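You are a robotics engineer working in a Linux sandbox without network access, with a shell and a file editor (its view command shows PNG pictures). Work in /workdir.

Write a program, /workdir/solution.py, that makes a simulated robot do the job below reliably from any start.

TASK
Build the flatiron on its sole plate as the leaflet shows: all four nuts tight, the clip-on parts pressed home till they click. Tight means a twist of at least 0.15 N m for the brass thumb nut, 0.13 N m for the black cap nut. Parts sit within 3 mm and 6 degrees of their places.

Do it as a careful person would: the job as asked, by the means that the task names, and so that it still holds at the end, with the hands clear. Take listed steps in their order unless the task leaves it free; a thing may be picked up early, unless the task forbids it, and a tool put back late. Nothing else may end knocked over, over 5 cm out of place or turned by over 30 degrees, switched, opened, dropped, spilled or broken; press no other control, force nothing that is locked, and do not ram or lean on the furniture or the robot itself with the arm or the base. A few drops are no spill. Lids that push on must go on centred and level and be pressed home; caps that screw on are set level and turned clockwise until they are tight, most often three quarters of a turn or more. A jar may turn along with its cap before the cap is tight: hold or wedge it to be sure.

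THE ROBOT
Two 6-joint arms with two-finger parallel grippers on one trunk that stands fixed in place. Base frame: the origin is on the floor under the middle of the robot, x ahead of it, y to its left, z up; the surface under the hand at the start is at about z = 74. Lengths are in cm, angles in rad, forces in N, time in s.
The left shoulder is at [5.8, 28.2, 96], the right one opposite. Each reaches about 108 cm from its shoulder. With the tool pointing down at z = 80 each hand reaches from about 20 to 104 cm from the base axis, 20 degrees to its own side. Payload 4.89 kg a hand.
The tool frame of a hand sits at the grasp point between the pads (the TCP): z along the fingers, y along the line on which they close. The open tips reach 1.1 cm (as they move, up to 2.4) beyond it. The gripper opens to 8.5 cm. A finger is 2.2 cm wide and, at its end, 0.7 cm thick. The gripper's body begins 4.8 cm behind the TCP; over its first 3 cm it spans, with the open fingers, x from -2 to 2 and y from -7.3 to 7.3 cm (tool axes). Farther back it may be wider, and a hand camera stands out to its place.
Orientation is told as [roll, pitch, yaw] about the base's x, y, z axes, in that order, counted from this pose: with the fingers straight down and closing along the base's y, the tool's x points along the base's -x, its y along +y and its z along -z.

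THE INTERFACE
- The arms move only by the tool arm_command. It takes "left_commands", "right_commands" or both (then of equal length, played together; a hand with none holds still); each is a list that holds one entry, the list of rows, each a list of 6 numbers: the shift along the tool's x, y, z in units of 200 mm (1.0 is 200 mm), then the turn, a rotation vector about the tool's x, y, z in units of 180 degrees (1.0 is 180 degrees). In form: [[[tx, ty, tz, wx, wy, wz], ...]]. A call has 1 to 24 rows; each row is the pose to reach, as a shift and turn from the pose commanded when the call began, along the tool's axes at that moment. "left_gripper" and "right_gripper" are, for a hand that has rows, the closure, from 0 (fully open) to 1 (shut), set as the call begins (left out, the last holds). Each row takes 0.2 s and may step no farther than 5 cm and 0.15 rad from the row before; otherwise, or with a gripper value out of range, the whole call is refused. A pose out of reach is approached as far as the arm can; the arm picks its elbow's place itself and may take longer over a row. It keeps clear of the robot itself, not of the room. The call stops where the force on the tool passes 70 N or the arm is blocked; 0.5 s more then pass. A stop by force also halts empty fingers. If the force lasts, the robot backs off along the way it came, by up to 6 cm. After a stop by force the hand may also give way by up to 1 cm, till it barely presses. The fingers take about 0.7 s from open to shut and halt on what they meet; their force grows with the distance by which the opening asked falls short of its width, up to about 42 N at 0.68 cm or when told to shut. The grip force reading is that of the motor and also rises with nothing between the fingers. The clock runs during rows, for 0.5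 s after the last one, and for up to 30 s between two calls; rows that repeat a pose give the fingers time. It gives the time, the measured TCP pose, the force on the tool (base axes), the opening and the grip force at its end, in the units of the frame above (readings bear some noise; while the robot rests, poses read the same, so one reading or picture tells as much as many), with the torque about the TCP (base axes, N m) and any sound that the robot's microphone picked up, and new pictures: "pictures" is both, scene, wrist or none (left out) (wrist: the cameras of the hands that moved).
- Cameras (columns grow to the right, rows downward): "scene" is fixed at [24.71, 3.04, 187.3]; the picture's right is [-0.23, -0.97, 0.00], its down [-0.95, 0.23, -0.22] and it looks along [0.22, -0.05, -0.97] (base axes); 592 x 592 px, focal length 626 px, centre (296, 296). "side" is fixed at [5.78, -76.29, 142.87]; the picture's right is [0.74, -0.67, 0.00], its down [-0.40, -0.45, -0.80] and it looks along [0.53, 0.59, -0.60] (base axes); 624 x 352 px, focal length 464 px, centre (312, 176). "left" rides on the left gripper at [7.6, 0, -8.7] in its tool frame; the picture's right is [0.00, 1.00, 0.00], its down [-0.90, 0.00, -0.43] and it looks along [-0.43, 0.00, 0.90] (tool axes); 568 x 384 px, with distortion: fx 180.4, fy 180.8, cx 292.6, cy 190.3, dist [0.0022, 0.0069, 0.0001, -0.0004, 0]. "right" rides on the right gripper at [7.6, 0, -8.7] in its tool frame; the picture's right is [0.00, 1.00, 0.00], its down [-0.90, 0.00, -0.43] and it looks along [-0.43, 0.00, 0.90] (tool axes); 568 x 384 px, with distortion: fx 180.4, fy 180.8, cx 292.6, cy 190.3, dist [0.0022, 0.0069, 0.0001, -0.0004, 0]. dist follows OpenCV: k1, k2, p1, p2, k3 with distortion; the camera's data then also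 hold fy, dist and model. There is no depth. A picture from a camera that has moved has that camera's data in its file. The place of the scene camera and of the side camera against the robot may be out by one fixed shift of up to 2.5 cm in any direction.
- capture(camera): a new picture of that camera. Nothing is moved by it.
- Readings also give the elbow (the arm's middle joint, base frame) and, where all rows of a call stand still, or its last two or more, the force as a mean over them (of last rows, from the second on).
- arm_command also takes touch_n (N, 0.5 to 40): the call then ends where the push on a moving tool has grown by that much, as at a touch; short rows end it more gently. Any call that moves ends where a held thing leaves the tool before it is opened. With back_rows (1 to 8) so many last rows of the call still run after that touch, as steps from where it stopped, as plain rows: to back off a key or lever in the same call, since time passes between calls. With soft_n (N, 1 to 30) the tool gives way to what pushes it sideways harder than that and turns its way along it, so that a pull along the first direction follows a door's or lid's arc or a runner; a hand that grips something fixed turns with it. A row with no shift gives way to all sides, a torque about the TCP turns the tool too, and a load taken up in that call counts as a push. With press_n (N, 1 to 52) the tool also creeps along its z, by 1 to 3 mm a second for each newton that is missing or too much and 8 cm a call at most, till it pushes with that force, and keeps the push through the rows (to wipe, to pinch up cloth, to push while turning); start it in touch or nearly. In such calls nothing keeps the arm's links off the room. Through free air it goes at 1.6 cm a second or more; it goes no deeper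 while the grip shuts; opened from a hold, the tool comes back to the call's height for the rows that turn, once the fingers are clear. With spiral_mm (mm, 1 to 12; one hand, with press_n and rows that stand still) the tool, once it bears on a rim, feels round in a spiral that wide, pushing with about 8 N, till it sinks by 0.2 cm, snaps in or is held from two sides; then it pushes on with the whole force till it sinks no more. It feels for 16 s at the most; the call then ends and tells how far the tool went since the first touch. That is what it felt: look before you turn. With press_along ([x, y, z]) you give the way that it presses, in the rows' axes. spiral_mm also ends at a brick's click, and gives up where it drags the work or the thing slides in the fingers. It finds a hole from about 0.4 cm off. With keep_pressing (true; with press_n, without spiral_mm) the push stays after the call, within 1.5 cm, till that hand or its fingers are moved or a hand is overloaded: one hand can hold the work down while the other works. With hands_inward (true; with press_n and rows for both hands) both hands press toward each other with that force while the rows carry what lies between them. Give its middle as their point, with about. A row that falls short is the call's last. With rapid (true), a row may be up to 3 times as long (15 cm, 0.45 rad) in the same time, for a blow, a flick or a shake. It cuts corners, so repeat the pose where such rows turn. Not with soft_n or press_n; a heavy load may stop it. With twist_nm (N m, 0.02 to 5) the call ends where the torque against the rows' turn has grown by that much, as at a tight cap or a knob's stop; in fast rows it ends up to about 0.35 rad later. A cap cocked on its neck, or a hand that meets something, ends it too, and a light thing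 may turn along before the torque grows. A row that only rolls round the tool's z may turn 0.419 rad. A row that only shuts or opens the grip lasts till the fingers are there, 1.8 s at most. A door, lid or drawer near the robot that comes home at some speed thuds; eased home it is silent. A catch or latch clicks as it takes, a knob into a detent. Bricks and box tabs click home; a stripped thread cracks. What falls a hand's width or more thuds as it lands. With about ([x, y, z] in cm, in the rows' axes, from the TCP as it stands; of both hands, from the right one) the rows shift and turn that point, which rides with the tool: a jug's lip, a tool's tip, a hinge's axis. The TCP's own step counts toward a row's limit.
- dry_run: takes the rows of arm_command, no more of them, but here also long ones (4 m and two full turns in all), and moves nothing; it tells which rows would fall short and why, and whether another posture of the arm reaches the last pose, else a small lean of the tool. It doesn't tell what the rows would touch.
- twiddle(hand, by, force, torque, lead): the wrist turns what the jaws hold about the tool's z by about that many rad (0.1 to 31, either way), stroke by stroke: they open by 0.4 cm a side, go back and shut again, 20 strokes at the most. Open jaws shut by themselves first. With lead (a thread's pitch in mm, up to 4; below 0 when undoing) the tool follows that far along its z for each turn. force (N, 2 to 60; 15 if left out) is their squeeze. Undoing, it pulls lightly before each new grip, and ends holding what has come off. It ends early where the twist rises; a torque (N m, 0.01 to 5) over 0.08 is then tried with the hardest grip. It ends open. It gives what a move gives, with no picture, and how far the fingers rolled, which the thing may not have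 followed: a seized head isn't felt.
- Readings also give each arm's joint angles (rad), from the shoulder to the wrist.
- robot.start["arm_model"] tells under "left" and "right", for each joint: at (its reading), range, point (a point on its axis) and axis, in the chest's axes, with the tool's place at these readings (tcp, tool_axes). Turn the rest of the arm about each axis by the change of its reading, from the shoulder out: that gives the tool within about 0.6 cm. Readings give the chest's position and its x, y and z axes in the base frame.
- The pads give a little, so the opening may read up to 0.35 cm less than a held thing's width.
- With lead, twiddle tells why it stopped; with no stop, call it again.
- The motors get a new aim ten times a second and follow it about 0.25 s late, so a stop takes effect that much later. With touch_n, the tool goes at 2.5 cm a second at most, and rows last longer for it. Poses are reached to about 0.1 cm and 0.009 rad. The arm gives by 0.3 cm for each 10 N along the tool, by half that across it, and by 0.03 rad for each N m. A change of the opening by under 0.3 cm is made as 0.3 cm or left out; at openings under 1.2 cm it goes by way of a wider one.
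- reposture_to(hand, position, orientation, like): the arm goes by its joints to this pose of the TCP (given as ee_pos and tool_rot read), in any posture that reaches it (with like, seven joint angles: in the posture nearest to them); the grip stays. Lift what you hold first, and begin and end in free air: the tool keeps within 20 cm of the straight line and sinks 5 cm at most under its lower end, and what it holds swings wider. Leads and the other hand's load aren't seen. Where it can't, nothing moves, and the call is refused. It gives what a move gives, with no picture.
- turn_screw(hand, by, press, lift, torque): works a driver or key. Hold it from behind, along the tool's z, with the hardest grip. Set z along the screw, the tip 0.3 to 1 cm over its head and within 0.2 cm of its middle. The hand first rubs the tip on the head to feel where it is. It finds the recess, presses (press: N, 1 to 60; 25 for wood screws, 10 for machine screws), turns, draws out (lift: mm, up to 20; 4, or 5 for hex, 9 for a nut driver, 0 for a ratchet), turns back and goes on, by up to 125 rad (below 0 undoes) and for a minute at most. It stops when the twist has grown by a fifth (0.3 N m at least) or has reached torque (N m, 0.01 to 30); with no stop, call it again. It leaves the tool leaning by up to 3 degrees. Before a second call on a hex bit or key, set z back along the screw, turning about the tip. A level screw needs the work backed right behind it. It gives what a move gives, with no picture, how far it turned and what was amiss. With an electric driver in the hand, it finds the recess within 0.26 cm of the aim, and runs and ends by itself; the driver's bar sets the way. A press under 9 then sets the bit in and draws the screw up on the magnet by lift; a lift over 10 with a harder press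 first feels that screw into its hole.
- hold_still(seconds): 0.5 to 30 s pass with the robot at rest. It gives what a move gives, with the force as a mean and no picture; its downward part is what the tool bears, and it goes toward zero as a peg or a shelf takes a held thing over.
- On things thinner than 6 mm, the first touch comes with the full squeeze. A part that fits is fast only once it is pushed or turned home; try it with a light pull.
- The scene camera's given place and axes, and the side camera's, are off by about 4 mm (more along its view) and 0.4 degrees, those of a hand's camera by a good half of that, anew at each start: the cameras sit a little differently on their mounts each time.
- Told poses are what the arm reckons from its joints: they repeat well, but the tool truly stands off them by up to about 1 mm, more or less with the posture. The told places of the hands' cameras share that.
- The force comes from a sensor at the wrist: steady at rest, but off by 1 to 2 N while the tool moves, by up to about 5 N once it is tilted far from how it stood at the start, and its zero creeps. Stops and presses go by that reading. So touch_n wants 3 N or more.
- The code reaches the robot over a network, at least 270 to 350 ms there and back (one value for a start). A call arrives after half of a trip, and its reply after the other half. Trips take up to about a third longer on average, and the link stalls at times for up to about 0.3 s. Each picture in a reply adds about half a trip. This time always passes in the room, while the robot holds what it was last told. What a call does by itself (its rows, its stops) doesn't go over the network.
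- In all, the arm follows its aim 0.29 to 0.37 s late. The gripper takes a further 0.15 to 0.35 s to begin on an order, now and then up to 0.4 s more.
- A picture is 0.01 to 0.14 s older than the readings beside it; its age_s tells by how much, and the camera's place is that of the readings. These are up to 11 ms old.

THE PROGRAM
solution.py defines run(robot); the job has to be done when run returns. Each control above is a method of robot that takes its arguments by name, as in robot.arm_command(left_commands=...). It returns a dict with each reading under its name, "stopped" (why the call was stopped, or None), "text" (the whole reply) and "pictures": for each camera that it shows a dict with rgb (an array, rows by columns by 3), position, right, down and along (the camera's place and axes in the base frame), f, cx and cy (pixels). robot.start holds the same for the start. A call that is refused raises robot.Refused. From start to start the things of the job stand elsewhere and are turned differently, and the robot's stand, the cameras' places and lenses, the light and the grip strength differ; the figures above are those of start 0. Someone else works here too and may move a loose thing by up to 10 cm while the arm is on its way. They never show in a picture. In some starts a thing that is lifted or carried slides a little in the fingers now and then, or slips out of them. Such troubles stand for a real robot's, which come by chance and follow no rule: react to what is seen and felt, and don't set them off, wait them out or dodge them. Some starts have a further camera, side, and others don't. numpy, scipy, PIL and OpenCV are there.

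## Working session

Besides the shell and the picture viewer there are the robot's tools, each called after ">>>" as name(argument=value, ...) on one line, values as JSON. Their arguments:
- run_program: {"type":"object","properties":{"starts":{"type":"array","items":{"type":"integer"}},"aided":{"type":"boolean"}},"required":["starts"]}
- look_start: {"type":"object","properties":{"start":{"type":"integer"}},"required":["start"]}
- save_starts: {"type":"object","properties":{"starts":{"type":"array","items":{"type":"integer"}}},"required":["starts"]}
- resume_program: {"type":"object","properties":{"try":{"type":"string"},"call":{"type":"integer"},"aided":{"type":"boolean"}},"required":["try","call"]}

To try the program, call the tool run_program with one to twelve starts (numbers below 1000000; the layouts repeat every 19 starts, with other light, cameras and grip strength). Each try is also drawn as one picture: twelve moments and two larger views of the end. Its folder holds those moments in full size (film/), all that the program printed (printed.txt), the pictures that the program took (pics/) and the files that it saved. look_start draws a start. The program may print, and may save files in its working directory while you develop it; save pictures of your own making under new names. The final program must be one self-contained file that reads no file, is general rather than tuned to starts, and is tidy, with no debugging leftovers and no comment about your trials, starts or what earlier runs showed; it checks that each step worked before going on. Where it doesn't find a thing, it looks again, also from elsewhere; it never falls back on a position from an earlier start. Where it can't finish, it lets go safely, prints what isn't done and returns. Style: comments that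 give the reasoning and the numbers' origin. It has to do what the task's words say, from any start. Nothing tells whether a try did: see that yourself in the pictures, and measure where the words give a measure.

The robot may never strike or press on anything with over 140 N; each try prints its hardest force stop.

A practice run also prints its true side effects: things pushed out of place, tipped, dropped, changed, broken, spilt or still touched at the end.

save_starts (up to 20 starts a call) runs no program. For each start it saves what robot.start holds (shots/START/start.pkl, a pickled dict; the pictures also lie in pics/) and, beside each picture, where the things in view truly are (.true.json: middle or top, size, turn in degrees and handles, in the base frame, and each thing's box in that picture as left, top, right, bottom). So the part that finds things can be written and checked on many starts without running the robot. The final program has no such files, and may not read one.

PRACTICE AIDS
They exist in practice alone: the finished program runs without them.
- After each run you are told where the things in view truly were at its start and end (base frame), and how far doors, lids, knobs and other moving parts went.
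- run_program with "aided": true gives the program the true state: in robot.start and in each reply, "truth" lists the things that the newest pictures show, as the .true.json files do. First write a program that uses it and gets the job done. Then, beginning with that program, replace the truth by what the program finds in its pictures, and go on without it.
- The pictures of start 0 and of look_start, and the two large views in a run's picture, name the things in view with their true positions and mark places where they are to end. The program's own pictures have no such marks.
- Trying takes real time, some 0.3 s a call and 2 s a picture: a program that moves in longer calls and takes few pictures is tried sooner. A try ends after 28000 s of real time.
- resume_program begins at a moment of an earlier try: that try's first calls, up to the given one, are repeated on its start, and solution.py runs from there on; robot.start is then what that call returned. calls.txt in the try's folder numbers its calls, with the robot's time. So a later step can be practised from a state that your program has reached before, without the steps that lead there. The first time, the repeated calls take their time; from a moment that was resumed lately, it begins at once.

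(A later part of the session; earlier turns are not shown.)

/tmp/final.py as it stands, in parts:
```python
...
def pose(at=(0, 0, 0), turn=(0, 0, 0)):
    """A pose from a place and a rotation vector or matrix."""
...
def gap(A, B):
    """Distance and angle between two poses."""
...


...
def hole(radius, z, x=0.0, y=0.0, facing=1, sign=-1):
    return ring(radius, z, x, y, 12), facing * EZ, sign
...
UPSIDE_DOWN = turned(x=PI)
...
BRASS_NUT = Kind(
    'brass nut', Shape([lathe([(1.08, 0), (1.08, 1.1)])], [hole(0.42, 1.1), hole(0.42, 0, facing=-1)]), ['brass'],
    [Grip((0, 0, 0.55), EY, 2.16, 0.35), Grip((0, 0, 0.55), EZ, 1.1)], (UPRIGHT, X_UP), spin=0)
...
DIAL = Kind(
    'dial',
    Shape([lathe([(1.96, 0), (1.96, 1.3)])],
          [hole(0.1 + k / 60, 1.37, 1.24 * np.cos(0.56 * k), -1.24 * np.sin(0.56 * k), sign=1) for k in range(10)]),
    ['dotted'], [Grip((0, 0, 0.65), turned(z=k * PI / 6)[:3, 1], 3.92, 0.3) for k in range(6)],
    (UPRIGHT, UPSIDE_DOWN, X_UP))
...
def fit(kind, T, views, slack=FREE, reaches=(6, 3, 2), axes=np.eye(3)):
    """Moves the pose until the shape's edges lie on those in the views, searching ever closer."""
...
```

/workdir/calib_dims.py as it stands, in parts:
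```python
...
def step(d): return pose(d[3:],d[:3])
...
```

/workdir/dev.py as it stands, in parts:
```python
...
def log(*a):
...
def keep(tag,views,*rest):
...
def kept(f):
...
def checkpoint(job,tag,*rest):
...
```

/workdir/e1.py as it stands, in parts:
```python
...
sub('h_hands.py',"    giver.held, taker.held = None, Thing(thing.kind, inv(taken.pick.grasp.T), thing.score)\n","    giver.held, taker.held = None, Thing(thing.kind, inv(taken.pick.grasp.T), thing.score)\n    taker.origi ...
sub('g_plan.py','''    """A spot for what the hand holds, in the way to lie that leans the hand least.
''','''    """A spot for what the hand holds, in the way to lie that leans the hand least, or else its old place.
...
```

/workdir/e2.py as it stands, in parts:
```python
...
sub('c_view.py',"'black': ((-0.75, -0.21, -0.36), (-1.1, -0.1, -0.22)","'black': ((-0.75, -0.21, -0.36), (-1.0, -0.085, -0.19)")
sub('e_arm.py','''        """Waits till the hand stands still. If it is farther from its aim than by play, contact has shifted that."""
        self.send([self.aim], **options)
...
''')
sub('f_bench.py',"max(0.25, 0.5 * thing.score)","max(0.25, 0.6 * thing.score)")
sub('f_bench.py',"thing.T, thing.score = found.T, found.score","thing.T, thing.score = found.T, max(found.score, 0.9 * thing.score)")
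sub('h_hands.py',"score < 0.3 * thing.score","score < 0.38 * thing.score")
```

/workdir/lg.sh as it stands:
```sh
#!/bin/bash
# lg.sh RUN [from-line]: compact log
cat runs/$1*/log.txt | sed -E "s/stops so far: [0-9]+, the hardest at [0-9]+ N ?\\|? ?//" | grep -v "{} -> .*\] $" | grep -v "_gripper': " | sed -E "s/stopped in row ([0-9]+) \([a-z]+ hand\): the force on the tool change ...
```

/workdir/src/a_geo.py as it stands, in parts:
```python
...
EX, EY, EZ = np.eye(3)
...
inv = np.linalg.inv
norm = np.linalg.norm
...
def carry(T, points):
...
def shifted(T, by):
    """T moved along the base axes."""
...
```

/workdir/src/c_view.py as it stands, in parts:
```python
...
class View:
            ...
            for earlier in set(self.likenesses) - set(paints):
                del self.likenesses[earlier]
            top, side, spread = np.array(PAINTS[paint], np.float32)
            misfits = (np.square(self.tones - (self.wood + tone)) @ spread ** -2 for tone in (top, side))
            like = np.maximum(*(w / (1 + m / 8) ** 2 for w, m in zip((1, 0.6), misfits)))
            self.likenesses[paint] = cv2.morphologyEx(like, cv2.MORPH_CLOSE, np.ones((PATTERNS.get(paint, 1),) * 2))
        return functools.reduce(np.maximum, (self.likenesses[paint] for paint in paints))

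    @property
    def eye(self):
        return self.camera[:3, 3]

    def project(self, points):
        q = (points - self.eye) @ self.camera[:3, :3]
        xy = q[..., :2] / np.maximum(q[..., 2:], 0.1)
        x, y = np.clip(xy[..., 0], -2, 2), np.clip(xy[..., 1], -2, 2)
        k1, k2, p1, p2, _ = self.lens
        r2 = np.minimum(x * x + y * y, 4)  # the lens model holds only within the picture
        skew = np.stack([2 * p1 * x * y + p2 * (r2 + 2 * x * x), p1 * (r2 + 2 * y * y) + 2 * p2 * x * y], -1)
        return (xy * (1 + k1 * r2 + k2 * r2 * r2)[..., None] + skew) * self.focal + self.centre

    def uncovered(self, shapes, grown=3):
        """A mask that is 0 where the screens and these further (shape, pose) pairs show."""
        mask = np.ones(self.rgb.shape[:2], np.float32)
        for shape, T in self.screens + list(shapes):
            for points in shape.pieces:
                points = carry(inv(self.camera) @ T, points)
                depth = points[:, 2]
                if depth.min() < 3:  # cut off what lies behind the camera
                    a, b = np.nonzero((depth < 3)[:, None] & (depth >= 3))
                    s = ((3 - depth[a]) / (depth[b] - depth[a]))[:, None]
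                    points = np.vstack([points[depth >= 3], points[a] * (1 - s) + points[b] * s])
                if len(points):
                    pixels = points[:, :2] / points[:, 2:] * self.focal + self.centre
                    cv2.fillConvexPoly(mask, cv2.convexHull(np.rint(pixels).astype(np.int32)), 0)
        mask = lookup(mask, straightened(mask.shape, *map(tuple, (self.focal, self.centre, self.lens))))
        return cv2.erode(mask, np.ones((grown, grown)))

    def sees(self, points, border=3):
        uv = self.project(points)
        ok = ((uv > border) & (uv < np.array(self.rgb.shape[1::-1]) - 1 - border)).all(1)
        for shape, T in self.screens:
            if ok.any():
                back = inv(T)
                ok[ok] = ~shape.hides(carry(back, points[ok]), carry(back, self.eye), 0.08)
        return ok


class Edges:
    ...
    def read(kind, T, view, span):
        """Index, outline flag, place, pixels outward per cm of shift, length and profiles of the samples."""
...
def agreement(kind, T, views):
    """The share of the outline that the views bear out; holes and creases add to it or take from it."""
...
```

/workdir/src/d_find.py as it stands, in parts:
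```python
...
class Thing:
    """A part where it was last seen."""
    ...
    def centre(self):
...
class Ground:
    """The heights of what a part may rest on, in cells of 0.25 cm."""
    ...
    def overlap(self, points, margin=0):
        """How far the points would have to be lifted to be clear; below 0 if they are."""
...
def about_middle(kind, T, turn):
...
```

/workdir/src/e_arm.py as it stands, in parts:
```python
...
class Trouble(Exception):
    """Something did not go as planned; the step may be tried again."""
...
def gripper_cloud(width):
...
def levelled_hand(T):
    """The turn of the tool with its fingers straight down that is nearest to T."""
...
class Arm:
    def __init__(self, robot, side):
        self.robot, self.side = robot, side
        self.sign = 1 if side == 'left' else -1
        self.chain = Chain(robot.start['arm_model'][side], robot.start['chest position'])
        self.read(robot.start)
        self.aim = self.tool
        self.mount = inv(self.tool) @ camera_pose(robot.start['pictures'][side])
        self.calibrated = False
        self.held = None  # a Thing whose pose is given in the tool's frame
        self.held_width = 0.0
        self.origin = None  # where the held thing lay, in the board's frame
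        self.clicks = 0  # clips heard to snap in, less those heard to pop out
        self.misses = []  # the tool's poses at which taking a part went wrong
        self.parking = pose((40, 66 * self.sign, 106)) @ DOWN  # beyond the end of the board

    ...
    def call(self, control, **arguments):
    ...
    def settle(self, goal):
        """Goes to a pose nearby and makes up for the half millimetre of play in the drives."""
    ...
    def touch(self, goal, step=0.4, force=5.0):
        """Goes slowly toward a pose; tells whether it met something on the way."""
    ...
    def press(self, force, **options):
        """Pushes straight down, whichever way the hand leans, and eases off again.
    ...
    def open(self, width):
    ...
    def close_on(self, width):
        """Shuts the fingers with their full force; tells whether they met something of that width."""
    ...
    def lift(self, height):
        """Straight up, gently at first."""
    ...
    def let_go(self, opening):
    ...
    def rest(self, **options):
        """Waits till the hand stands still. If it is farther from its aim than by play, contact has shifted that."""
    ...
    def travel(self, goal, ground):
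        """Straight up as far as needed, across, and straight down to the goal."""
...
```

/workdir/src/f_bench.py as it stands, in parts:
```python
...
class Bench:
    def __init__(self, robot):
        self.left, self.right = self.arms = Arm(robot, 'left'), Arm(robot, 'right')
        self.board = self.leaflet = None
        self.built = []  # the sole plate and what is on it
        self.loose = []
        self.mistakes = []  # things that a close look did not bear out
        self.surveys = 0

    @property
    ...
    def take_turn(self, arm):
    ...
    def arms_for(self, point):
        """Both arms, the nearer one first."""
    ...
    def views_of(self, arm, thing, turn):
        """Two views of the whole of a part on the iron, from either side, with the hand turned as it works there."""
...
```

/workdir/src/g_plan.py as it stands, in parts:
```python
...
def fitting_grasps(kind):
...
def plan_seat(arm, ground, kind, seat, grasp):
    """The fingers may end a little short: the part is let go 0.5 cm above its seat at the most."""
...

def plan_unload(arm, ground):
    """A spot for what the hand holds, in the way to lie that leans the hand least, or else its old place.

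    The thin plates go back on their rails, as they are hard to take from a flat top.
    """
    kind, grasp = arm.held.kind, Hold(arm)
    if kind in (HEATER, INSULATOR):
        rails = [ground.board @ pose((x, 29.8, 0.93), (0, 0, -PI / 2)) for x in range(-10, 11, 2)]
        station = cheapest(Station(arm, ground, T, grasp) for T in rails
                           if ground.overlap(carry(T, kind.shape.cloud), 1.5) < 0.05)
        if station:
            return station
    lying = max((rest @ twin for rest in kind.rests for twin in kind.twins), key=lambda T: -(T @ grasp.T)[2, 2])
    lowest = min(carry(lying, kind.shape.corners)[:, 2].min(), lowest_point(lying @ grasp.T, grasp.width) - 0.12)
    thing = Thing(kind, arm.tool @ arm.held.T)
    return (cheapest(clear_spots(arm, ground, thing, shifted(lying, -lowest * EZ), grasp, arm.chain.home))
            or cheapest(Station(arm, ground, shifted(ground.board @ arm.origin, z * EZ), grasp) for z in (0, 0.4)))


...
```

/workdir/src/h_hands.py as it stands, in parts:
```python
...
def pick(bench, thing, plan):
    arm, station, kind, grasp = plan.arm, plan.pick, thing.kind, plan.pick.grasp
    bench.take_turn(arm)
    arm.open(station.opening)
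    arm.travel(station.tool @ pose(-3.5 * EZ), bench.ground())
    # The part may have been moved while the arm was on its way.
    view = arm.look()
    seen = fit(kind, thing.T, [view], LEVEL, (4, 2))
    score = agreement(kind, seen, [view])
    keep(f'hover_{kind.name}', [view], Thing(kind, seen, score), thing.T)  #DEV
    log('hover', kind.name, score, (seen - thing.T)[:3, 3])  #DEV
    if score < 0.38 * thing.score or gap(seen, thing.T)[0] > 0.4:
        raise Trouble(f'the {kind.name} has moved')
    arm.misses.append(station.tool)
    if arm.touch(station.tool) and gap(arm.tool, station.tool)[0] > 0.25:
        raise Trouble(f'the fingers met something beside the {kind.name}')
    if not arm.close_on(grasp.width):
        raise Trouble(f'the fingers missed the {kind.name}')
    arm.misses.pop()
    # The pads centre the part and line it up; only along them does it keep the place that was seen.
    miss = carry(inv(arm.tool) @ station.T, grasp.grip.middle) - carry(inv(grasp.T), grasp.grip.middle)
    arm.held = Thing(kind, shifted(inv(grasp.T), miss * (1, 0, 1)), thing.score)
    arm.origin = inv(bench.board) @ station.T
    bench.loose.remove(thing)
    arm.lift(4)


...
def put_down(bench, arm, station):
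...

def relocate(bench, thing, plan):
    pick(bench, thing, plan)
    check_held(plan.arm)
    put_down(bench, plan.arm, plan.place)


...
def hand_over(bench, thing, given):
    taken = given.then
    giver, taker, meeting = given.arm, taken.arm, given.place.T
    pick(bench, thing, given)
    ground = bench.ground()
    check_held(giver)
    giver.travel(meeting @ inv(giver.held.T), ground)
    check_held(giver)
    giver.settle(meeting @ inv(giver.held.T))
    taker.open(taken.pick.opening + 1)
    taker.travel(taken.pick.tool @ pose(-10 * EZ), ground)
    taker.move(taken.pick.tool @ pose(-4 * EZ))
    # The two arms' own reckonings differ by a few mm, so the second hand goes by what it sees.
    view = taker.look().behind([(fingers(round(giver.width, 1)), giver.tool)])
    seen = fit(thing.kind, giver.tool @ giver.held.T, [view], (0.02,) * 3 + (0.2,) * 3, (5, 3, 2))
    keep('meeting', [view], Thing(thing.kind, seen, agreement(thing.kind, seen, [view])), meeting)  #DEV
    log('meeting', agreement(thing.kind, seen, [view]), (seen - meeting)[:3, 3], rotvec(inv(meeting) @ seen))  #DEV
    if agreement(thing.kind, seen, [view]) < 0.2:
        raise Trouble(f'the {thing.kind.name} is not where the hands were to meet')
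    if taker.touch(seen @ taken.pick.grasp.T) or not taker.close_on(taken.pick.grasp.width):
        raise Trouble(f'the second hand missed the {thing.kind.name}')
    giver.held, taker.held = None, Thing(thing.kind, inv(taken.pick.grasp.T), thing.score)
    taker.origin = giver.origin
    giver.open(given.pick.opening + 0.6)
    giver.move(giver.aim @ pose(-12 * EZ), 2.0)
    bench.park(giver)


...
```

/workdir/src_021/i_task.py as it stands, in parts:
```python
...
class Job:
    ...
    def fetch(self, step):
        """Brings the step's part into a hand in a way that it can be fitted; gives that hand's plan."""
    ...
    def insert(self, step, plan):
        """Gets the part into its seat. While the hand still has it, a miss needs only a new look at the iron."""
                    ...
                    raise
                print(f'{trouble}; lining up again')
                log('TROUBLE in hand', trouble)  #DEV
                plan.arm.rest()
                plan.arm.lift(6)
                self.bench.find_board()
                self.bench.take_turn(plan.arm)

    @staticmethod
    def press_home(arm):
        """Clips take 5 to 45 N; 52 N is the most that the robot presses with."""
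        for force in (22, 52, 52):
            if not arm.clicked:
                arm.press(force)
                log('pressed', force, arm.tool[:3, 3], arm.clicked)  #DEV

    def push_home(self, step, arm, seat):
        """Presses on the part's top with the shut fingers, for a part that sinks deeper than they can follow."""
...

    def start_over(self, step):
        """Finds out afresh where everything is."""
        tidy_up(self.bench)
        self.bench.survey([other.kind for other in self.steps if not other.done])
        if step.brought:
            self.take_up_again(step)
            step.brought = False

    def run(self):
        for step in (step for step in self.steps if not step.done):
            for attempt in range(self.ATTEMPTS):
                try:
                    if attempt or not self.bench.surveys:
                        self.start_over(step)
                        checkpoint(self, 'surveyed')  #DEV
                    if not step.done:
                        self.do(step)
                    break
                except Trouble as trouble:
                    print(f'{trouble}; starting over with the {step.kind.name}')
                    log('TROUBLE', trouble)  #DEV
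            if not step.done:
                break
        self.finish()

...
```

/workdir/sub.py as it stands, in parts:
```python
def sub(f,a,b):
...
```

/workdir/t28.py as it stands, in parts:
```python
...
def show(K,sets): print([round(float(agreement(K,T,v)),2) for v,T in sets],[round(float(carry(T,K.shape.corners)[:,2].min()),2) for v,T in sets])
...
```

```bash
cd /workdir; grep -n "twiddle" runs/021_start123/log.txt | cut -c1-330 | head -14; echo; grep -n "twiddle" runs/021_start114/log.txt | cut -c1-330 | head -24
```

```text
63:      [190 413s] twiddle {'hand': 'left', 'by': 12.0, 'lead': 0.8, 'torque': 0.22499999999999998} -> [62.56, 2.81, 79.97] w=3.13 F=[0.2, 0.0, 0.0] M=[-0.02, 0.01, 0.01] fingers rolled: 12.008 | strokes: 5
64:      [195 465s] twiddle {'hand': 'left', 'by': 12.0, 'lead': 0.8, 'torque': 0.22499999999999998} -> [62.57, 2.76, 80.02] w=3.25 F=[0.3, 0.4, -0.2] M=[-0.09, 0.03, 0.02] fingers rolled: 12.008 | strokes: 5
65:      [200 515s] twiddle {'hand': 'left', 'by': 12.0, 'lead': 0.8, 'torque': 0.22499999999999998} -> [62.48, 2.9, 80.12] w=3.28 F=[-0.4, 0.0, 0.4] M=[-0.02, -0.07, 0.02] fingers rolled: 12.008 | strokes: 5
66:      [205 540s] twiddle {'hand': 'left', 'by': 12.0, 'lead': 0.8, 'torque': 0.22499999999999998} -> [62.53, 2.87, 80.19] w=3.25 F=[-0.2, -0.3, 0.2] M=[0.03, -0.03, 0.02] fingers rolled: 1.972 | strokes: 3 | stopped: the twist at the wrist rose to the torque asked for
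67:      [209 559s] twiddle {'hand': 'left', 'by': 12.0, 'lead': 0.8, 'torque': 0.22499999999999998} -> [62.53, 2.9, 80.2] w=3.25 F=[0.0, -0.5, 0.4] M=[0.06, 0.0, 0.02] fingers rolled: 0.279 | strokes: 2 | stopped: the twist at the wrist rose to the torque asked for
101:      [282 763s] twiddle {'hand': 'right', 'by': 12.0, 'lead': 0.8, 'torque': 0.22499999999999998} -> [62.54, 11.7, 80.13] w=3.25 F=[-0.5, -0.5, -0.5] M=[0.06, -0.07, 0.0] fingers rolled: 12.008 | strokes: 5
102:      [285 812s] twiddle {'hand': 'right', 'by': 12.0, 'lead': 0.8, 'torque': 0.22499999999999998} -> [62.59, 11.66, 80.07] w=3.25 F=[-0.8, 0.3, -0.4] M=[-0.05, -0.1, -0.01] fingers rolled: 12.008 | strokes: 5
103:      [288 860s] twiddle {'hand': 'right', 'by': 12.0, 'lead': 0.8, 'torque': 0.22499999999999998} -> [62.56, 11.66, 80.09] w=3.25 F=[-0.5, -0.5, -0.8] M=[0.09, -0.07, -0.02] fingers rolled: 12.008 | strokes: 5
104:      [293 911s] twiddle {'hand': 'right', 'by': 12.0, 'lead': 0.8, 'torque': 0.22499999999999998} -> [62.57, 11.65, 80.06] w=3.25 F=[-0.1, 0.0, -1.2] M=[-0.01, -0.01, 0.0] fingers rolled: 12.008 | strokes: 5
105:      [298 962s] twiddle {'hand': 'right', 'by': 12.0, 'lead': 0.8, 'torque': 0.22499999999999998} -> [62.5, 11.75, 80.08] w=3.25 F=[-0.9, -0.6, -0.7] M=[0.07, -0.14, 0.0] fingers rolled: 12.008 | strokes: 5
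106:      [303 1013s] twiddle {'hand': 'right', 'by': 12.0, 'lead': 0.8, 'torque': 0.22499999999999998} -> [62.51, 11.67, 79.99] w=3.25 F=[-0.4, -0.9, -0.8] M=[0.14, -0.07, 0.01] fingers rolled: 12.008 | strokes: 5
107:      [308 1063s] twiddle {'hand': 'right', 'by': 12.0, 'lead': 0.8, 'torque': 0.22499999999999998} -> [62.61, 11.74, 80.04] w=3.25 F=[-0.1, -0.1, -0.9] M=[0.04, -0.02, 0.0] fingers rolled: 12.008 | strokes: 5
108:      [311 1112s] twiddle {'hand': 'right', 'by': 12.0, 'lead': 0.8, 'torque': 0.22499999999999998} -> [62.57, 11.69, 80.0] w=3.25 F=[0.1, -0.4, -0.7] M=[0.05, 0.0, 0.01] fingers rolled: 12.008 | strokes: 5
109:      [316 1162s] twiddle {'hand': 'right', 'by': 12.0, 'lead': 0.8, 'torque': 0.22499999999999998} -> [62.55, 11.58, 80.02] w=3.25 F=[-0.7, 0.0, -1.3] M=[0.01, -0.12, -0.02] fingers rolled: 12.008 | strokes: 5

62:      [190 430s] twiddle {'hand': 'left', 'by': 12.0, 'lead': 0.8, 'torque': 0.22499999999999998} -> [57.51, -7.1, 79.95] w=3.12 F=[0.0, -0.8, -0.1] M=[0.12, -0.02, 0.0] fingers rolled: 12.008 | strokes: 5
63:      [195 482s] twiddle {'hand': 'left', 'by': 12.0, 'lead': 0.8, 'torque': 0.22499999999999998} -> [57.46, -7.05, 80.01] w=3.24 F=[0.8, -0.2, -0.1] M=[0.03, 0.11, 0.0] fingers rolled: 12.008 | strokes: 5
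64:      [200 534s] twiddle {'hand': 'left', 'by': 12.0, 'lead': 0.8, 'torque': 0.22499999999999998} -> [57.37, -7.03, 80.03] w=3.2 F=[0.2, -0.4, -0.8] M=[0.07, 0.03, -0.01] fingers rolled: 12.008 | strokes: 5
65:      [203 557s] twiddle {'hand': 'left', 'by': 12.0, 'lead': 0.8, 'torque': 0.22499999999999998} -> [57.43, -7.1, 80.07] w=3.24 F=[0.9, -0.2, -0.4] M=[0.05, 0.12, -0.01] fingers rolled: 1.745 | strokes: 3 | stopped: the twist at the wrist rose to the torque asked for
66:      [207 576s] twiddle {'hand': 'left', 'by': 12.0, 'lead': 0.8, 'torque': 0.22499999999999998} -> [57.44, -7.11, 80.09] w=3.12 F=[0.0, 0.5, -0.4] M=[-0.06, -0.01, -0.01] fingers rolled: 0.0 | strokes: 2 | stopped: the twist at the wrist rose to the torque asked for
82:      [243 695s] twiddle {'hand': 'right', 'by': 12.0, 'lead': 0.8, 'torque': 0.22499999999999998} -> [57.44, 1.66, 79.97] w=3.28 F=[-0.3, 0.2, 0.5] M=[-0.04, -0.02, -0.01] fingers rolled: 12.008 | strokes: 6
83:      [247 752s] twiddle {'hand': 'right', 'by': 12.0, 'lead': 0.8, 'torque': 0.22499999999999998} -> [57.37, 1.63, 79.96] w=3.24 F=[-0.2, 0.7, -0.6] M=[-0.1, -0.01, 0.0] fingers rolled: 12.008 | strokes: 6
84:      [251 810s] twiddle {'hand': 'right', 'by': 12.0, 'lead': 0.8, 'torque': 0.22499999999999998} -> [57.46, 1.65, 79.98] w=3.24 F=[0.5, 1.1, 0.0] M=[-0.15, 0.1, 0.01] fingers rolled: 12.008 | strokes: 6
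85:      [255 831s] twiddle {'hand': 'right', 'by': 12.0, 'lead': 0.8, 'torque': 0.22499999999999998} -> [57.44, 1.69, 80.08] w=3.24 F=[-0.5, 0.7, -0.7] M=[-0.11, -0.05, -0.01] fingers rolled: 1.326 | strokes: 3 | stopped: the twist at the wrist rose to the torque asked for
86:      [260 851s] twiddle {'hand': 'right', 'by': 12.0, 'lead': 0.8, 'torque': 0.22499999999999998} -> [57.48, 1.68, 80.09] w=3.28 F=[0.0, 1.1, -0.2] M=[-0.15, 0.0, 0.0] fingers rolled: 0.0 | strokes: 2 | stopped: the twist at the wrist rose to the torque asked for
255:      [680 1810s] twiddle {'hand': 'left', 'by': 12.0, 'lead': 0.8, 'torque': 0.195} -> [57.47, -7.05, 82.86] w=2.88 F=[0.4, -0.8, -0.3] M=[0.13, 0.05, 0.01] fingers rolled: 12.008 | strokes: 6
256:      [684 1867s] twiddle {'hand': 'left', 'by': 12.0, 'lead': 0.8, 'torque': 0.195} -> [57.49, -7.03, 82.68] w=2.8 F=[0.3, -0.4, -0.2] M=[0.06, 0.03, 0.01] fingers rolled: 12.008 | strokes: 6
257:      [688 1924s] twiddle {'hand': 'left', 'by': 12.0, 'lead': 0.8, 'torque': 0.195} -> [57.52, -7.06, 82.7] w=2.8 F=[0.4, -0.1, 0.4] M=[0.03, 0.06, 0.0] fingers rolled: 12.008 | strokes: 6
258:      [692 1945s] twiddle {'hand': 'left', 'by': 12.0, 'lead': 0.8, 'torque': 0.195} -> [57.48, -7.06, 82.9] w=2.88 F=[0.5, 0.3, -0.2] M=[-0.04, 0.06, 0.01] fingers rolled: 1.396 | strokes: 3 | stopped: the twist at the wrist rose to the torque asked for
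259:      [697 1966s] twiddle {'hand': 'left', 'by': 12.0, 'lead': 0.8, 'torque': 0.195} -> [57.48, -7.02, 82.84] w=2.84 F=[0.2, 0.0, -0.8] M=[0.01, 0.02, 0.0] fingers rolled: 0.0 | strokes: 2 | stopped: the twist at the wrist rose to the torque asked for
274:      [732 2070s] twiddle {'hand': 'left', 'by': 12.0, 'lead': 0.8, 'torque': 0.195} -> [57.53, 1.79, 82.82] w=2.8 F=[0.7, -0.2, 0.2] M=[0.04, 0.07, -0.01] fingers rolled: 12.008 | strokes: 5
275:      [736 2120s] twiddle {'hand': 'left', 'by': 12.0, 'lead': 0.8, 'torque': 0.195} -> [57.47, 1.76, 82.82] w=2.88 F=[0.2, -0.5, -0.2] M=[0.08, 0.0, -0.01] fingers rolled: 12.008 | strokes: 5
276:      [741 2172s] twiddle {'hand': 'left', 'by': 12.0, 'lead': 0.8, 'torque': 0.195} -> [57.56, 1.79, 82.85] w=2.84 F=[0.8, -0.2, 0.0] M=[0.03, 0.09, 0.01] fingers rolled: 12.008 | strokes: 5
277:      [746 2198s] twiddle {'hand': 'left', 'by': 12.0, 'lead': 0.8, 'torque': 0.195} -> [57.54, 1.78, 82.9] w=2.72 F=[0.0, 0.0, -0.2] M=[0.01, -0.03, 0.0] fingers rolled: 1.745 | strokes: 3 | stopped: the twist at the wrist rose to the torque asked for
278:      [750 2216s] twiddle {'hand': 'left', 'by': 12.0, 'lead': 0.8, 'torque': 0.195} -> [57.52, 1.81, 82.99] w=2.88 F=[0.0, -0.7, 0.2] M=[0.1, -0.03, 0.0] fingers rolled: 0.0 | strokes: 2 | stopped: the twist at the wrist rose to the torque asked for
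```

```bash
cd /workdir; for r in runs/021_start*; do grep -h -A3 "\] top " $r/log.txt | grep -v "^ " | grep "top\|pressed" | tr '\n' ' ' | cut -c1-300; echo; done; ./lg.sh 021_start131 | grep -n -B12 -A8 "snap, snap" | cut -c1-420
```

```text
[343 1017s] top [0.027 0.01  0.323] [345 1022s] pressed 22 [55.28 -0.58 80.57] False 

[339 982s] top [0.005 0.017 0.403] [341 987s] pressed 22 [55.32 -0.64 80.21] True [805 2258s] top [-0.018  0.028  0.111] [807 2263s] pressed 22 [57.42 -9.33 89.09] True 


[347 1016s] top [0.022 0.079 0.33 ] [349 1022s] pressed 22 [ 70.25 -10.67  80.58] False 

[349 1052s] top [0.081 0.016 0.341] [351 1057s] pressed 22 [ 65.31 -10.85  80.3 ] True 

[390 1111s] top [0.005 0.063 0.376] [392 1116s] pressed 22 [60.38 -0.47 80.65] False [468 1276s] top [-0.073 -0.014 -0.301] [469 1279s] pressed 22 [62.52 -2.73 81.21] False [681 1987s] top [ 0.047  0.007 -0.037] [683 1993s] pressed 22 [62.51 -2.74 83.52] False [763 2158s] top [ 0.002 -0.05  -0.032] 

[340 1006s] top [0.014 0.    0.39 ] [342 1011s] pressed 22 [65.32 -0.78 80.22] True [714 2088s] top [-0.008  0.048  0.159] [716 2094s] pressed 22 [67.63 -9.12 89.05] True 




[353 1044s] top [-0.059 -0.055  0.404] [355 1049s] pressed 22 [65.26 -0.69 80.6 ] False 

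[351 1013s] top [ 0.004 -0.018  0.336] [353 1019s] pressed 22 [60.33 -5.81 80.29] True 

190-  [583 1850s] {'touch_n': 5.0} -> [63.44, 11.64, 77.44] w=5.32 F=[-0.2, 0.3, 0.5] M=[-0.07, -0.02, 0.03] 
191-[586 1855s] held dial 0.985 1.299 shift [ 0.001 -0.001  0.052] turn [ 0.001  0.019 -0.003]
192-[591 1866s] parent deck 0.787 [67.595 -2.685 79.093] [ 0.026  0.078 -0.034] -1.574
193-[593 1870s] held dial 1.280 1.287 shift [ 0.006  0.002 -0.004] turn [ 0.001  0.009 -0.002]
194-  [597 1877s] {'touch_n': 5.0} -> [67.64, -2.67, 83.41] w=3.99 F=[-0.6, 0.6, 0.9] M=[-0.11, -0.09, 0.04] TOUCH row 9
195-[597 1877s] lowered [0.052 0.039 1.001]
196-  [598 1881s] {'press_n': 11, } -> [67.66, -2.69, 83.41] w=3.99 F=[-2.8, 2.1, 10.3] M=[-0.08, 0.01, 0.02] 
197-[599 1882s] pushed [-0.008  0.089  0.951] [-0.7 -1.7  1.6]
198-  [600 1890s] {'press_n': 11, , 'spiral_mm': 3} -> [67.33, -2.75, 82.6] w=3.99 F=[0.4, 0.2, 0.9] M=[-0.07, 0.02, 0.03] the left tool went since the first touch: [-0.23, -0.07, 0.0] | heard: pop | stopped in row 15 (left hand): it sank and bears again, or is held from two sides; the commanded pose is now the measured one
199-[600 1890s] spiralled [-0.234 -0.031  0.192] [0.4 0.2 0.9]
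200-  [601 1894s] {'press_n': 22, } -> [67.41, -2.78, 82.56] w=3.99 F=[-2.1, 2.9, 21.4] M=[-0.06, 0.12, 0.02] 
201-[602 1895s] pressed 22 [67.34 -2.71 82.59] False
202:  [603 1899s] {'press_n': 52, } -> [67.46, -2.74, 82.07] w=3.99 F=[-8.0, 4.8, 51.4] M=[-0.16, 0.71, -0.08] heard: snap, snap
203-  [604 1901s] {} -> [67.3, -2.72, 82.19] w=3.99 F=[3.7, -1.6, 10.3] M=[-0.16, -0.19, 0.0] heard: pop
204-[604 1901s] pressed 52 [67.3  -2.72 82.19] True
205-[607 1906s] resync [-0.39  0.08 -0.49] 0.016
206-[614 1919s] inspect handle 0.608 was 0.670 moved 0.082 [ 54.536 -31.705  78.469] tilt 0.000
207-[614 1919s] plan right fit 0.321 0.229 lean [0.0, 0.0]
208-[617 1927s] hover handle 0.685 [ 0.004 -0.042  0.   ]
209-  [618 1930s] {'touch_n': 5.0} -> [54.59, -31.77, 82.15] w=4.13 F=[0.3, -0.7, 0.8] M=[0.12, 0.05, -0.02] 
210-[621 1935s] held handle 0.512 0.579 shift [ 0.053  0.001 -0.041] turn [-0.     0.004  0.004]
```

```bash
cd /workdir; cat > e3.py <<'EOF'
from sub import sub
s=open('src/i_task.py').read()
a=s.index("    @staticmethod\n    def press_home(arm):"); b=s.index("    def start_over(self, step):")
new='''    @property
    def clicked(self):
        """Each clip snaps once as it goes home. If a push pops another one out, that has to snap in again too."""
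        return sum(arm.clicks for arm in self.bench.arms) > 0

    def press_home(self, arm):
        """Clips take 5 to 45 N; 52 N is the most that the robot presses with."""
        for force in (22, 52, 52):
            if not self.clicked:
                arm.press(force)
                log('pressed', force, arm.tool[:3, 3], self.clicked)  #DEV

    def push_home(self, step, arm, seat, turn):
        """Presses on the part's top with the shut fingers, off its middle if a neighbour stands higher."""
        ground = self.bench.ground()
        top = carry(seat, step.kind.shape.corners)[:, 2].max()
        tools = (shifted(turn, (*carry(seat, x * EX)[:2], top + tip(0))) for x in (0, -0.6, 0.6))
        tool = min(tools, key=lambda T: max(ground.overlap(carry(T, gripper_cloud(0)), 0.25), -0.1))
        arm.open(0)
        arm.travel(shifted(tool, 1.5 * EZ), ground)
        if not arm.touch(shifted(tool, -0.4 * EZ), 0.15):
            raise Trouble(f'the {step.kind.name} is not in its seat')
        log('top', arm.tool[:3, 3] - tool[:3, 3])  #DEV
        self.press_home(arm)
        arm.lift(4)
        arm.rest()

    @staticmethod
    def nut_tool(nut, seat, turn):
        """Where the hand turns a nut: the finger tips stay 0.7 cm above its seat, clear of the pockets."""
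        return shifted(turn, (*nut.centre[:2], seat[2, 3] + 0.7 + tip(nut.kind.grips[0].width)))

    @staticmethod
    def tighten(step, arm, tool):
        """Turns a nut down: six turns at a pitch of 0.8 mm, so ten are ample. Tells whether it became tight.

        Half as much torque again as is needed covers the sensor's error, and it has to be met twice running.
        """
        stops = free = 0
        for _ in range(10):
            arm.settle(tool)
            arm.call('twiddle', hand=arm.side, by=12.0, lead=0.8, torque=1.5 * step.twist)
            stops = stops + 1 if 'torque asked' in (arm.reply['stopped'] or '') else 0
            free += not arm.reply['stopped']
            if stops == 2 or free == 5:
                break
        return stops == 2

    def take_off(self, step, arm, tool):
        """Takes back a nut that only spins. A brass nut does so if it is upside down, which does not show."""
        bench, kind = self.bench, step.kind
        arm.settle(tool)
        if not arm.close_on(kind.grips[0].width) or arm.touch(shifted(tool, 1.5 * EZ), 0.15, 8):
            raise Trouble(f'the {kind.name} neither tightens nor comes off')
        arm.held = Thing(kind, inv(tool) @ shifted(levelled_hand(tool) @ DOWN, tool[:3, 3] - NUT_BELOW * EZ), 0.6)
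        arm.lift(5)
        unload(bench, arm)
        if kind is BRASS_NUT:
            bench.loose[-1].T = about_middle(kind, bench.loose[-1].T, UPSIDE_DOWN)
        step.brought = False

    def look_at_seat(self, step, arm, seat, turn):
        """The part as it shows on or above its seat, and how far it stands out; None if it does not show there.

        The edges of the parts below it lie close by, so it counts as seated unless another pose is clearly better.
        """
        kind = step.kind
        views = self.bench.views_of(arm, Thing(kind, seat), turn)

        def fitted(height, slack):
            T = fit(kind, shifted(seat, height * EZ), views, slack, (5, 3, 2))
            return Thing(kind, T, agreement(kind, T, views))

        seated = fitted(0, LEVEL)
        other = max((fitted(height, FREE) for height in (0, 0.6, 1.3, 2.1, 3, 4, 5)), key=lambda thing: thing.score)
        seen = other if other.score > max(seated.score + 0.12, 0.3) else seated
        off = carry(inv(seat), seen.centre) - kind.shape.middle
        axis = 0 if kind is FUSE else 2
        tilt = norm(np.cross(seen.T[:3, axis], seat[:3, axis]))
        keep(f'placed_{kind.name}', views, seen, seat)  #DEV
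        log('PLACED', kind.name, seated.score, other.score, off, tilt, 'other', carry(inv(seat), other.centre) - kind.shape.middle)  #DEV
        if seen.score < 0.2 or norm(off[:2]) > 3:
            return None, np.inf
        return seen, max(off[2] + 0.5 * tilt * kind.shape.radius, norm(off[:2]) - 0.3)

    def complete(self, step, arm, seat, turn):
        """Makes sure of a part that has been let go. A clip's snap is proof enough; anything else is looked at."""
        for _ in range(2):
            if step.clips and not self.clicked:
                self.push_home(step, arm, seat, turn)
        if not (step.clips and self.clicked):
            seen, height = self.look_at_seat(step, arm, seat, turn)
            if height > 0.3 or step.clips and seen.score < 0.5:
                raise Trouble(f'the {step.kind.name} is not home')
        if step.clips:
            self.bench.left.clicks = self.bench.right.clicks = 0
        self.bench.built.append(Thing(step.kind, seat))
        step.done = True
        checkpoint(self, 'placed')  #DEV

    def do(self, step):
        plan = self.fetch(step)
        arm, turn = plan.arm, levelled_hand(plan.place.tool)
        seat = self.insert(step, plan)
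        # The fuse sinks deeper than the fingers can follow, and a gripped dial would lever the thermostat.
        if step.clips and step.kind not in (FUSE, DIAL):
            self.press_home(arm)
        if step.twist:
            # The fingers open first, so that the nut levels itself on its thread.
            tool, arm.held = self.nut_tool(Thing(step.kind, arm.tool @ arm.held.T), seat, turn), None
            arm.open(arm.width + 0.8)
            if not self.tighten(step, arm, tool):
                return self.take_off(step, arm, tool)
        arm.let_go(plan.place.opening)
        self.complete(step, arm, seat, turn)

    def take_up_again(self, step):
        """Finishes a part that has stayed in its seat. One that only lies on the iron counts as loose again."""
        bench, kind, seat = self.bench, step.kind, self.seat(step)
        alike = [thing for thing in bench.loose if thing.kind is kind]
        elsewhere = [thing for thing in alike if norm(thing.centre - seat[:3, 3]) > 4]
        if sum(thing.score > 0.5 for thing in elsewhere) == sum(s.kind is kind and not s.done for s in self.steps):
            return
        ground = Ground(bench.board, bench.fixed)
        places = ((arm, plan_seat(arm, ground, kind, seat, grasp))
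                  for arm in bench.arms_for(seat[:3, 3]) for grasp in fitting_grasps(kind))
        arm, place = next((option for option in places if option[1]), (None, None))
        if place is None:
            raise Trouble('the iron is out of reach')
        bench.take_turn(arm)
        turn = levelled_hand(place.tool)
        seen, height = self.look_at_seat(step, arm, seat, turn)
        surveyed = max((thing.score for thing in alike if thing not in elsewhere), default=0)
        if seen is None or seen.score < surveyed - 0.25:
            return
        bench.loose = [thing for thing in bench.loose if thing.kind is not kind] + elsewhere
        if height > step.engaged:
            bench.loose.append(seen)
            return
        if step.twist:
            tool = self.nut_tool(seen, seat, turn)
            arm.open(place.opening)
            arm.travel(shifted(tool, 3.5 * EZ), bench.ground())
            if arm.touch(tool):
                raise Trouble(f'the fingers met something beside the {kind.name}')
            if not self.tighten(step, arm, tool):
                return self.take_off(step, arm, tool)
            arm.let_go(place.opening)
        self.complete(step, arm, seat, turn)

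'''
s=s[:a]+new+s[b:]
open('src/i_task.py','w').write(s)
EOF
python e3.py; grep -n "def shifted" -A6 src/a_geo.py; grep -n "def pose" -A12 src/a_geo.py; grep -n "lowered\|pushed" runs/021_start123/log.txt | sed -n 1,14p; grep -n "PLACED brass" runs/021_start12[35]/log.txt | head -8; cat t37.py | head -60
```

```text
46:def shifted(T, by):
47-    """T moved along the base axes."""
48-    return pose(by) @ T
49-
50-
51-def gap(A, B):
52-    """Distance and angle between two poses."""
25:def pose(at=(0, 0, 0), turn=(0, 0, 0)):
26-    """A pose from a place and a rotation vector or matrix."""
27-    T = np.eye(4)
28-    turn = np.asarray(turn, float)
29-    T[:3, :3] = turn if turn.ndim == 2 else cv2.Rodrigues(turn)[0]
30-    T[:3, 3] = at
31-    return T
32-
33-
34-def turned(x=0.0, y=0.0, z=0.0):
35-    return pose(turn=(x, y, z))
36-
37-
17:[92 186s] lowered [0.006 0.058 0.494]
31:[122 243s] lowered [-0.003  0.03   0.199]
46:[153 306s] lowered [-0.047 -0.001  0.044]
59:[183 360s] lowered [ 0.046 -0.02   1.131]
61:[185 365s] pushed [0.029 0.    0.451] [ 2.7 -0.1  1. ]
99:[277 716s] lowered [-0.003  0.007  0.095]
runs/021_start123/log.txt:69:[216 570s] PLACED brass nut 0.793 0.809 [-0.042  0.032  0.   ] 0.000 other [-0.05   0.033  0.02 ]
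runs/021_start123/log.txt:116:[356 1244s] PLACED brass nut 0.777 0.788 [0.104 0.072 0.   ] 0.000 other [0.106 0.076 0.023]
runs/021_start123/log.txt:133:[443 1793s] PLACED brass nut 0.686 0.814 [0.08  0.083 0.061] 0.001 other [0.08  0.083 0.061]
runs/021_start123/log.txt:150:[530 2341s] PLACED brass nut 0.758 0.797 [0.078 0.174 0.   ] 0.000 other [0.073 0.178 0.046]
runs/021_start123/log.txt:168:[617 2888s] PLACED brass nut 0.733 0.778 [0.075 0.205 0.   ] 0.000 other [0.075 0.21  0.039]
runs/021_start123/log.txt:185:[704 3437s] PLACED brass nut 0.597 0.766 [0.087 0.089 0.088] 0.008 other [0.087 0.089 0.088]
runs/021_start125/log.txt:65:[212 584s] PLACED brass nut 0.770 0.773 [ 0.016  0.052 -0.   ] 0.000 other [ 0.019  0.055 -0.006]
runs/021_start125/log.txt:102:[338 1218s] PLACED brass nut 0.625 0.622 [-0.033  0.027  0.   ] 0.000 other [-0.043  0.047  0.005]
from dev import *
ims=[]
for run,n in (('114','0535'),('114','0598'),('114','0604'),('120','0411'),('118','0441'),('115','0440')):
    f=sorted(glob.glob(f'runs/021_start{run}/k{n}*held_cover*'))[0]
    views,t,T0=kept(f)[:3]; v=views[0]; axes=v.tool[:3,:3]; w=2*v.screens[0][0].pieces[0][:,1].min()
    pads=carry(v.tool,(0,0,tip(w)-.5)); best=[]
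    for pitch,drop,back in itertools.product((0,.1,-.1,.2,-.2,.3,-.3),(0,.35,.7),(0,.5,1,1.5)):
        s=shifted(nudged(T0,pads,axes,np.array([0,pitch,0,0,0,0])),-drop*EZ)@pose(-back*EX)
        T=fit(COVER,s,[v],(.02,.15,.02,.3,.03,.3),(4,3,2),axes); best.append((agreement(COVER,T,[v]),T))
    best.sort(key=lambda b:-b[0]); top=[]
    for sc,T in best:
        if all(gap(T,U)[1]>.05 for _,U in top): top.append((sc,T))
    print(run,n,[(round(sc,2),*carry(inv(T),pads).round(2)[::2].tolist(),round(T[2,0],2)) for sc,T in top[:3]])
    im=(255*(v.rgb[...,::-1]/255)**.7).astype(np.uint8)[:,150:440]; im=cv2.resize(im,None,fx=1.75,fy=1.75,interpolation=cv2.INTER_CUBIC)
    for (sc,T),c in zip(top,((255,255,0),(255,0,255))):
        for q in v.project(Edges(t.kind,T,[v],2).points): cv2.circle(im,(int((q[0]-149.5)*1.75),int((q[1]+.5)*1.75)),1,c,-1)
    cv2.putText(im,run+' '+n,(2,12),0,.5,(0,255,0),1); ims.append(im)
sheet(ims,3)
```

```bash
cd /workdir; for r in runs/021_start*; do echo -n "$r: "; awk '/inspect (brass|cap) nut/{f=1;printf "\n   %s ", $4} /inspect (term|dial)/{f=0} f&&/\] (lowered|pushed|spiralled)/{sub(/^\[[0-9]+ [0-9]+s\] /,""); split($0,a,"]"); n=split(a[1],b," "); printf "%s %s; ", b[1], b[n]} f&&/twiddle/{match($0,/rolled: [0-9.]+/); printf "%.0f ", substr($0,RSTART+8,RLENGTH-8)}' $r/log.txt | grep -v "^   [a-z]* $" | tr '\n' '|' | cut -c1-420; echo; done
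```

```text
runs/021_start114: |   brass lowered 0.38; 12 12 12 2 0 |   brass lowered 0.385; 12 12 12 1 0 |   cap lowered 0.959; pushed 0.419; 12 12 12 1 0 |   cap lowered 0.428; 12 12 12 2 0 |

runs/021_start115: |   brass lowered 0.47; 12 12 12 2 0 |   brass lowered 0.4; 12 12 12 2 0 |   cap lowered 0.485; 12 12 12 1 0 |   cap lowered 0.502; 12 12 12 2 0 |

runs/021_start116: |   brass lowered 1.149; pushed 1.139; spiralled 0.379; 12 12 12 2 0 |

runs/021_start117: |   brass lowered 0.431; 12 12 12 2 0 |   brass lowered 0.457; 12 12 12 2 0 |   cap lowered 1.002; pushed 0.992; spiralled 0.472; 12 12 12 2 0 |   cap lowered 0.881; pushed 0.451; 12 12 12 1 0 |

runs/021_start118: |   brass lowered 0.453; 12 12 12 2 0 |   brass lowered 1.021; pushed 1.021; spiralled 0.231; 12 12 12 2 0 |

runs/021_start119: |   brass lowered 0.426; 12 12 12 2 0 |   brass lowered 0.45; 12 12 12 1 0 |   cap lowered 0.444; 12 12 12 2 0 |   cap lowered 0.486; 12 12 12 2 0 |

runs/021_start120: |   brass lowered 0.401; 12 12 12 2 0 |   brass lowered 1.182; pushed 1.182; spiralled 0.412; 12 12 12 2 0 |   cap lowered 1.019; pushed 1.029; spiralled 0.519; 12 12 12 2 0 |   cap lowered 0.432; 12 12 12 2 0 |

runs/021_start122: |   brass lowered 0.37; 12 12 12 2 0 |   brass lowered 0.275; 12 12 12 1 0 |

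runs/021_start123: |   brass lowered 1.131; pushed 0.451; 12 12 12 2 0 |   brass lowered 0.095; 12 12 12 12 12 12 12 12 12 12 12 12 12 12 12 12 12 12 12 12 12 12 12 12 12 12 12 12 12 12 12 12 12 12 12 12 12 12 12 12 12 12 12 12 12 12 12 12 12 12 12 12 12 12 |

runs/021_start125: |   brass lowered 0.402; 12 12 12 2 0 |   brass lowered 0.04; 12 12 12 12 12 12 12 12 12 12 12 12 12 12 12 12 12 12 3 3 9 3 10 8 8 9 7 12 12 9 3 6 3 7 6 7 12 12 12 12 12 12 12 3 12 12 12 12 12 12 12 12 12 12 |

runs/021_start131: |   brass lowered 1.212; pushed 0.402; 12 12 12 2 0 |   brass lowered 0.42; 12 12 12 2 0 |   cap lowered 0.457; 12 12 12 1 0 |   cap lowered 0.92; pushed 0.45; 12 12 12 1 0 |

runs/021_start132: |   brass lowered 1.202; pushed 0.392; 12 12 12 1 0 |   brass lowered 0.342; 12 12 12 2 0 |   cap lowered 0.87; pushed 0.37; 12 12 12 1 0 |   cap lowered 0.466; 12 12 12 2 0 |
```

```bash
cd /workdir; cat > e4.py <<'EOF'
from sub import sub
s=open('src/i_task.py').read()
a=s.index("    @staticmethod\n    def tighten("); b=s.index("    def look_at_seat(")
s=s[:a]+'''    @staticmethod
    def tighten(step, arm, tool):
        """Turns a nut down: six turns at a pitch of 0.8 mm, so ten are ample. Tells whether it became tight.

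        Half as much torque again as is needed covers the sensor's error, and it has to be met twice running.
        """
        stops = free = 0
        for _ in range(10):
            arm.settle(tool)
            if free == 5:
                break
            arm.call('twiddle', hand=arm.side, by=12.0, lead=0.8, torque=1.5 * step.twist)
            stops = stops + 1 if 'torque asked' in (arm.reply['stopped'] or '') else 0
            free += not arm.reply['stopped']
            if stops == 2:
                return True
        return False

    def take_off(self, step, arm, seat):
        """Takes back a nut that has missed its thread. A brass nut does if it is upside down, which does not show."""
        bench, kind = self.bench, step.kind
        nut = arm.held or Thing(kind, inv(arm.tool) @ shifted(seat, (arm.tool - seat)[:3, 3] * (1, 1, 0)), 0.6)
        arm.held = None
        if not arm.close_on(kind.grips[0].width) or arm.touch(shifted(arm.aim, 1.5 * EZ), 0.15, 8):
            raise Trouble(f'the {kind.name} neither tightens nor comes off')
        arm.held, step.brought = nut, False
        arm.lift(4)
        unload(bench, arm)
        log('TAKEN OFF', kind.name)  #DEV
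        if kind is BRASS_NUT:
            bench.loose[-1].T = about_middle(kind, bench.loose[-1].T, UPSIDE_DOWN)

'''+s[b:]
open('src/i_task.py','w').write(s)
sub('i_task.py','''            # The fingers open first, so that the nut levels itself on its thread.
            tool, arm.held = self.nut_tool(Thing(step.kind, arm.tool @ arm.held.T), seat, turn), None
            arm.open(arm.width + 0.8)
            if not self.tighten(step, arm, tool):
                return self.take_off(step, arm, tool)
''','''            # The thread stops a nut 0.4 cm above its seat; upside down, it slides right over it.
            nut = Thing(step.kind, arm.tool @ arm.held.T)
            if step.kind is BRASS_NUT and nut.T[2, 3] < seat[2, 3] + 0.15:
                return self.take_off(step, arm, seat)
            # The fingers open first, so that the nut levels itself on its thread.
            arm.held = None
            arm.open(arm.width + 0.8)
            if not self.tighten(step, arm, self.nut_tool(nut, seat, turn)):
                return self.take_off(step, arm, seat)
''')
sub('i_task.py','''                return self.take_off(step, arm, tool)
            arm.let_go(place.opening)''','''                return self.take_off(step, arm, seat)
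            arm.let_go(place.opening)''')
sub('i_task.py','''        for step in (step for step in self.steps if not step.done):
            for attempt in range(self.ATTEMPTS):
                try:
                    if attempt or not self.bench.surveys:
                        self.start_over(step)
                        checkpoint(self, 'surveyed')  #DEV
                    if not step.done:
                        self.do(step)
                    break
                except Trouble as trouble:
                    print(f'{trouble}; starting over with the {step.kind.name}')
                    log('TROUBLE', trouble)  #DEV
''','''        unsure = not self.bench.surveys
        for step in self.steps:
            for _ in range(self.ATTEMPTS):
                try:
                    if unsure:
                        self.start_over(step)
                        unsure = False
                        checkpoint(self, 'surveyed')  #DEV
                    if not step.done:
                        self.do(step)
                except Trouble as trouble:
                    print(f'{trouble}; starting over with the {step.kind.name}')
                    log('TROUBLE', trouble)  #DEV
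                    unsure = True
''')
sub('i_task.py','''        ground = bench.ground()
        lift = max(''','''        if step.kind is DIAL:
            # The thermostat has play in its pocket, so its spindle may stand 0.2 cm off the middle of the deck's hole.
            spindle = fit(SPINDLE, seat, views, (1e-4, 1e-4, 1e-4, 1, 1, 0.1), (4, 2, 2))
            log('spindle', agreement(SPINDLE, spindle, views), (spindle - seat)[:3, 3])  #DEV
            if agreement(SPINDLE, spindle, views) > 0.4 and gap(spindle, seat)[0] < 0.35:
                seat = shifted(seat, (spindle - seat)[:3, 3] * (1, 1, 0))
        ground = bench.ground()
        lift = max(''')
sub('h_hands.py','''            bench.take_turn(arm)
            station = plan_unload(arm, bench.ground())
            if station is None:
                raise Trouble(f'there is no room to put the {arm.held.kind.name} down')
            put_down(bench, arm, station)
''','''            bench.take_turn(arm)
            unload(bench, arm)
''')
sub('h_hands.py','''def relocate(''','''def unload(bench, arm):
    station = plan_unload(arm, bench.ground(), bench.board @ bench.origin)
    if station is None:
        raise Trouble(f'there is no room to put the {arm.held.kind.name} down')
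    put_down(bench, arm, station)


def relocate(''')
sub('h_hands.py',"    arm.origin = inv(bench.board) @ station.T\n","    bench.origin = inv(bench.board) @ station.T\n")
sub('h_hands.py',"    taker.origin = giver.origin\n","")
sub('g_plan.py',"def plan_unload(arm, ground):","def plan_unload(arm, ground, origin):")
sub('g_plan.py',"shifted(ground.board @ arm.origin, z * EZ)","shifted(origin, z * EZ)")
sub('e_arm.py',"        self.origin = None  # where the held thing lay, in the board's frame\n","")
sub('f_bench.py',"        self.surveys = 0\n","        self.origin = None  # where the part that was taken last had lain, in the board's frame\n        self.surveys = 0\n")
EOF
python e4.py; python build.py /tmp/final.py; ls runs/021_start131 | grep parent_deck; cat > t47.py <<'EOF'
from dev import *
for run in ('114','115','117','119','120','131','132'):
    for f in sorted(glob.glob(f'runs/021_start{run}/k*parent_deck*'))[2:3]:
        views,t,T0=kept(f)[:3]; seat=t.T@pose(.7*EZ)
        sp=fit(SPINDLE, seat, views, (1e-4, 1e-4, 1e-4, 1, 1, 0.1), (4, 2, 2)); print(run,f[-22:],round(agreement(SPINDLE,sp,views),2),(sp-seat)[:3,3])
EOF
python t47.py
```

```text
2179 lines; long: []
k0485_parent_deck.pkl
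k0536_parent_deck.pkl
k0591_parent_deck.pkl
k0625_parent_deck.pkl
114 /k0775_parent_deck.pkl 0.82 [-0.095 -0.078 -0.078]
115 /k0711_parent_deck.pkl 0.78 [ 0.028  0.077 -0.014]
117 /k0611_parent_deck.pkl 0.71 [-0.034 -0.124 -0.041]
119 /k0663_parent_deck.pkl 0.12 [-0.154  0.076 -0.045]
120 /k0580_parent_deck.pkl 0.81 [-0.114 -0.077 -0.069]
131 /k0591_parent_deck.pkl 0.65 [-0.153  0.006  0.003]
132 /k0703_parent_deck.pkl 0.83 [-0.093 -0.031 -0.018]
```

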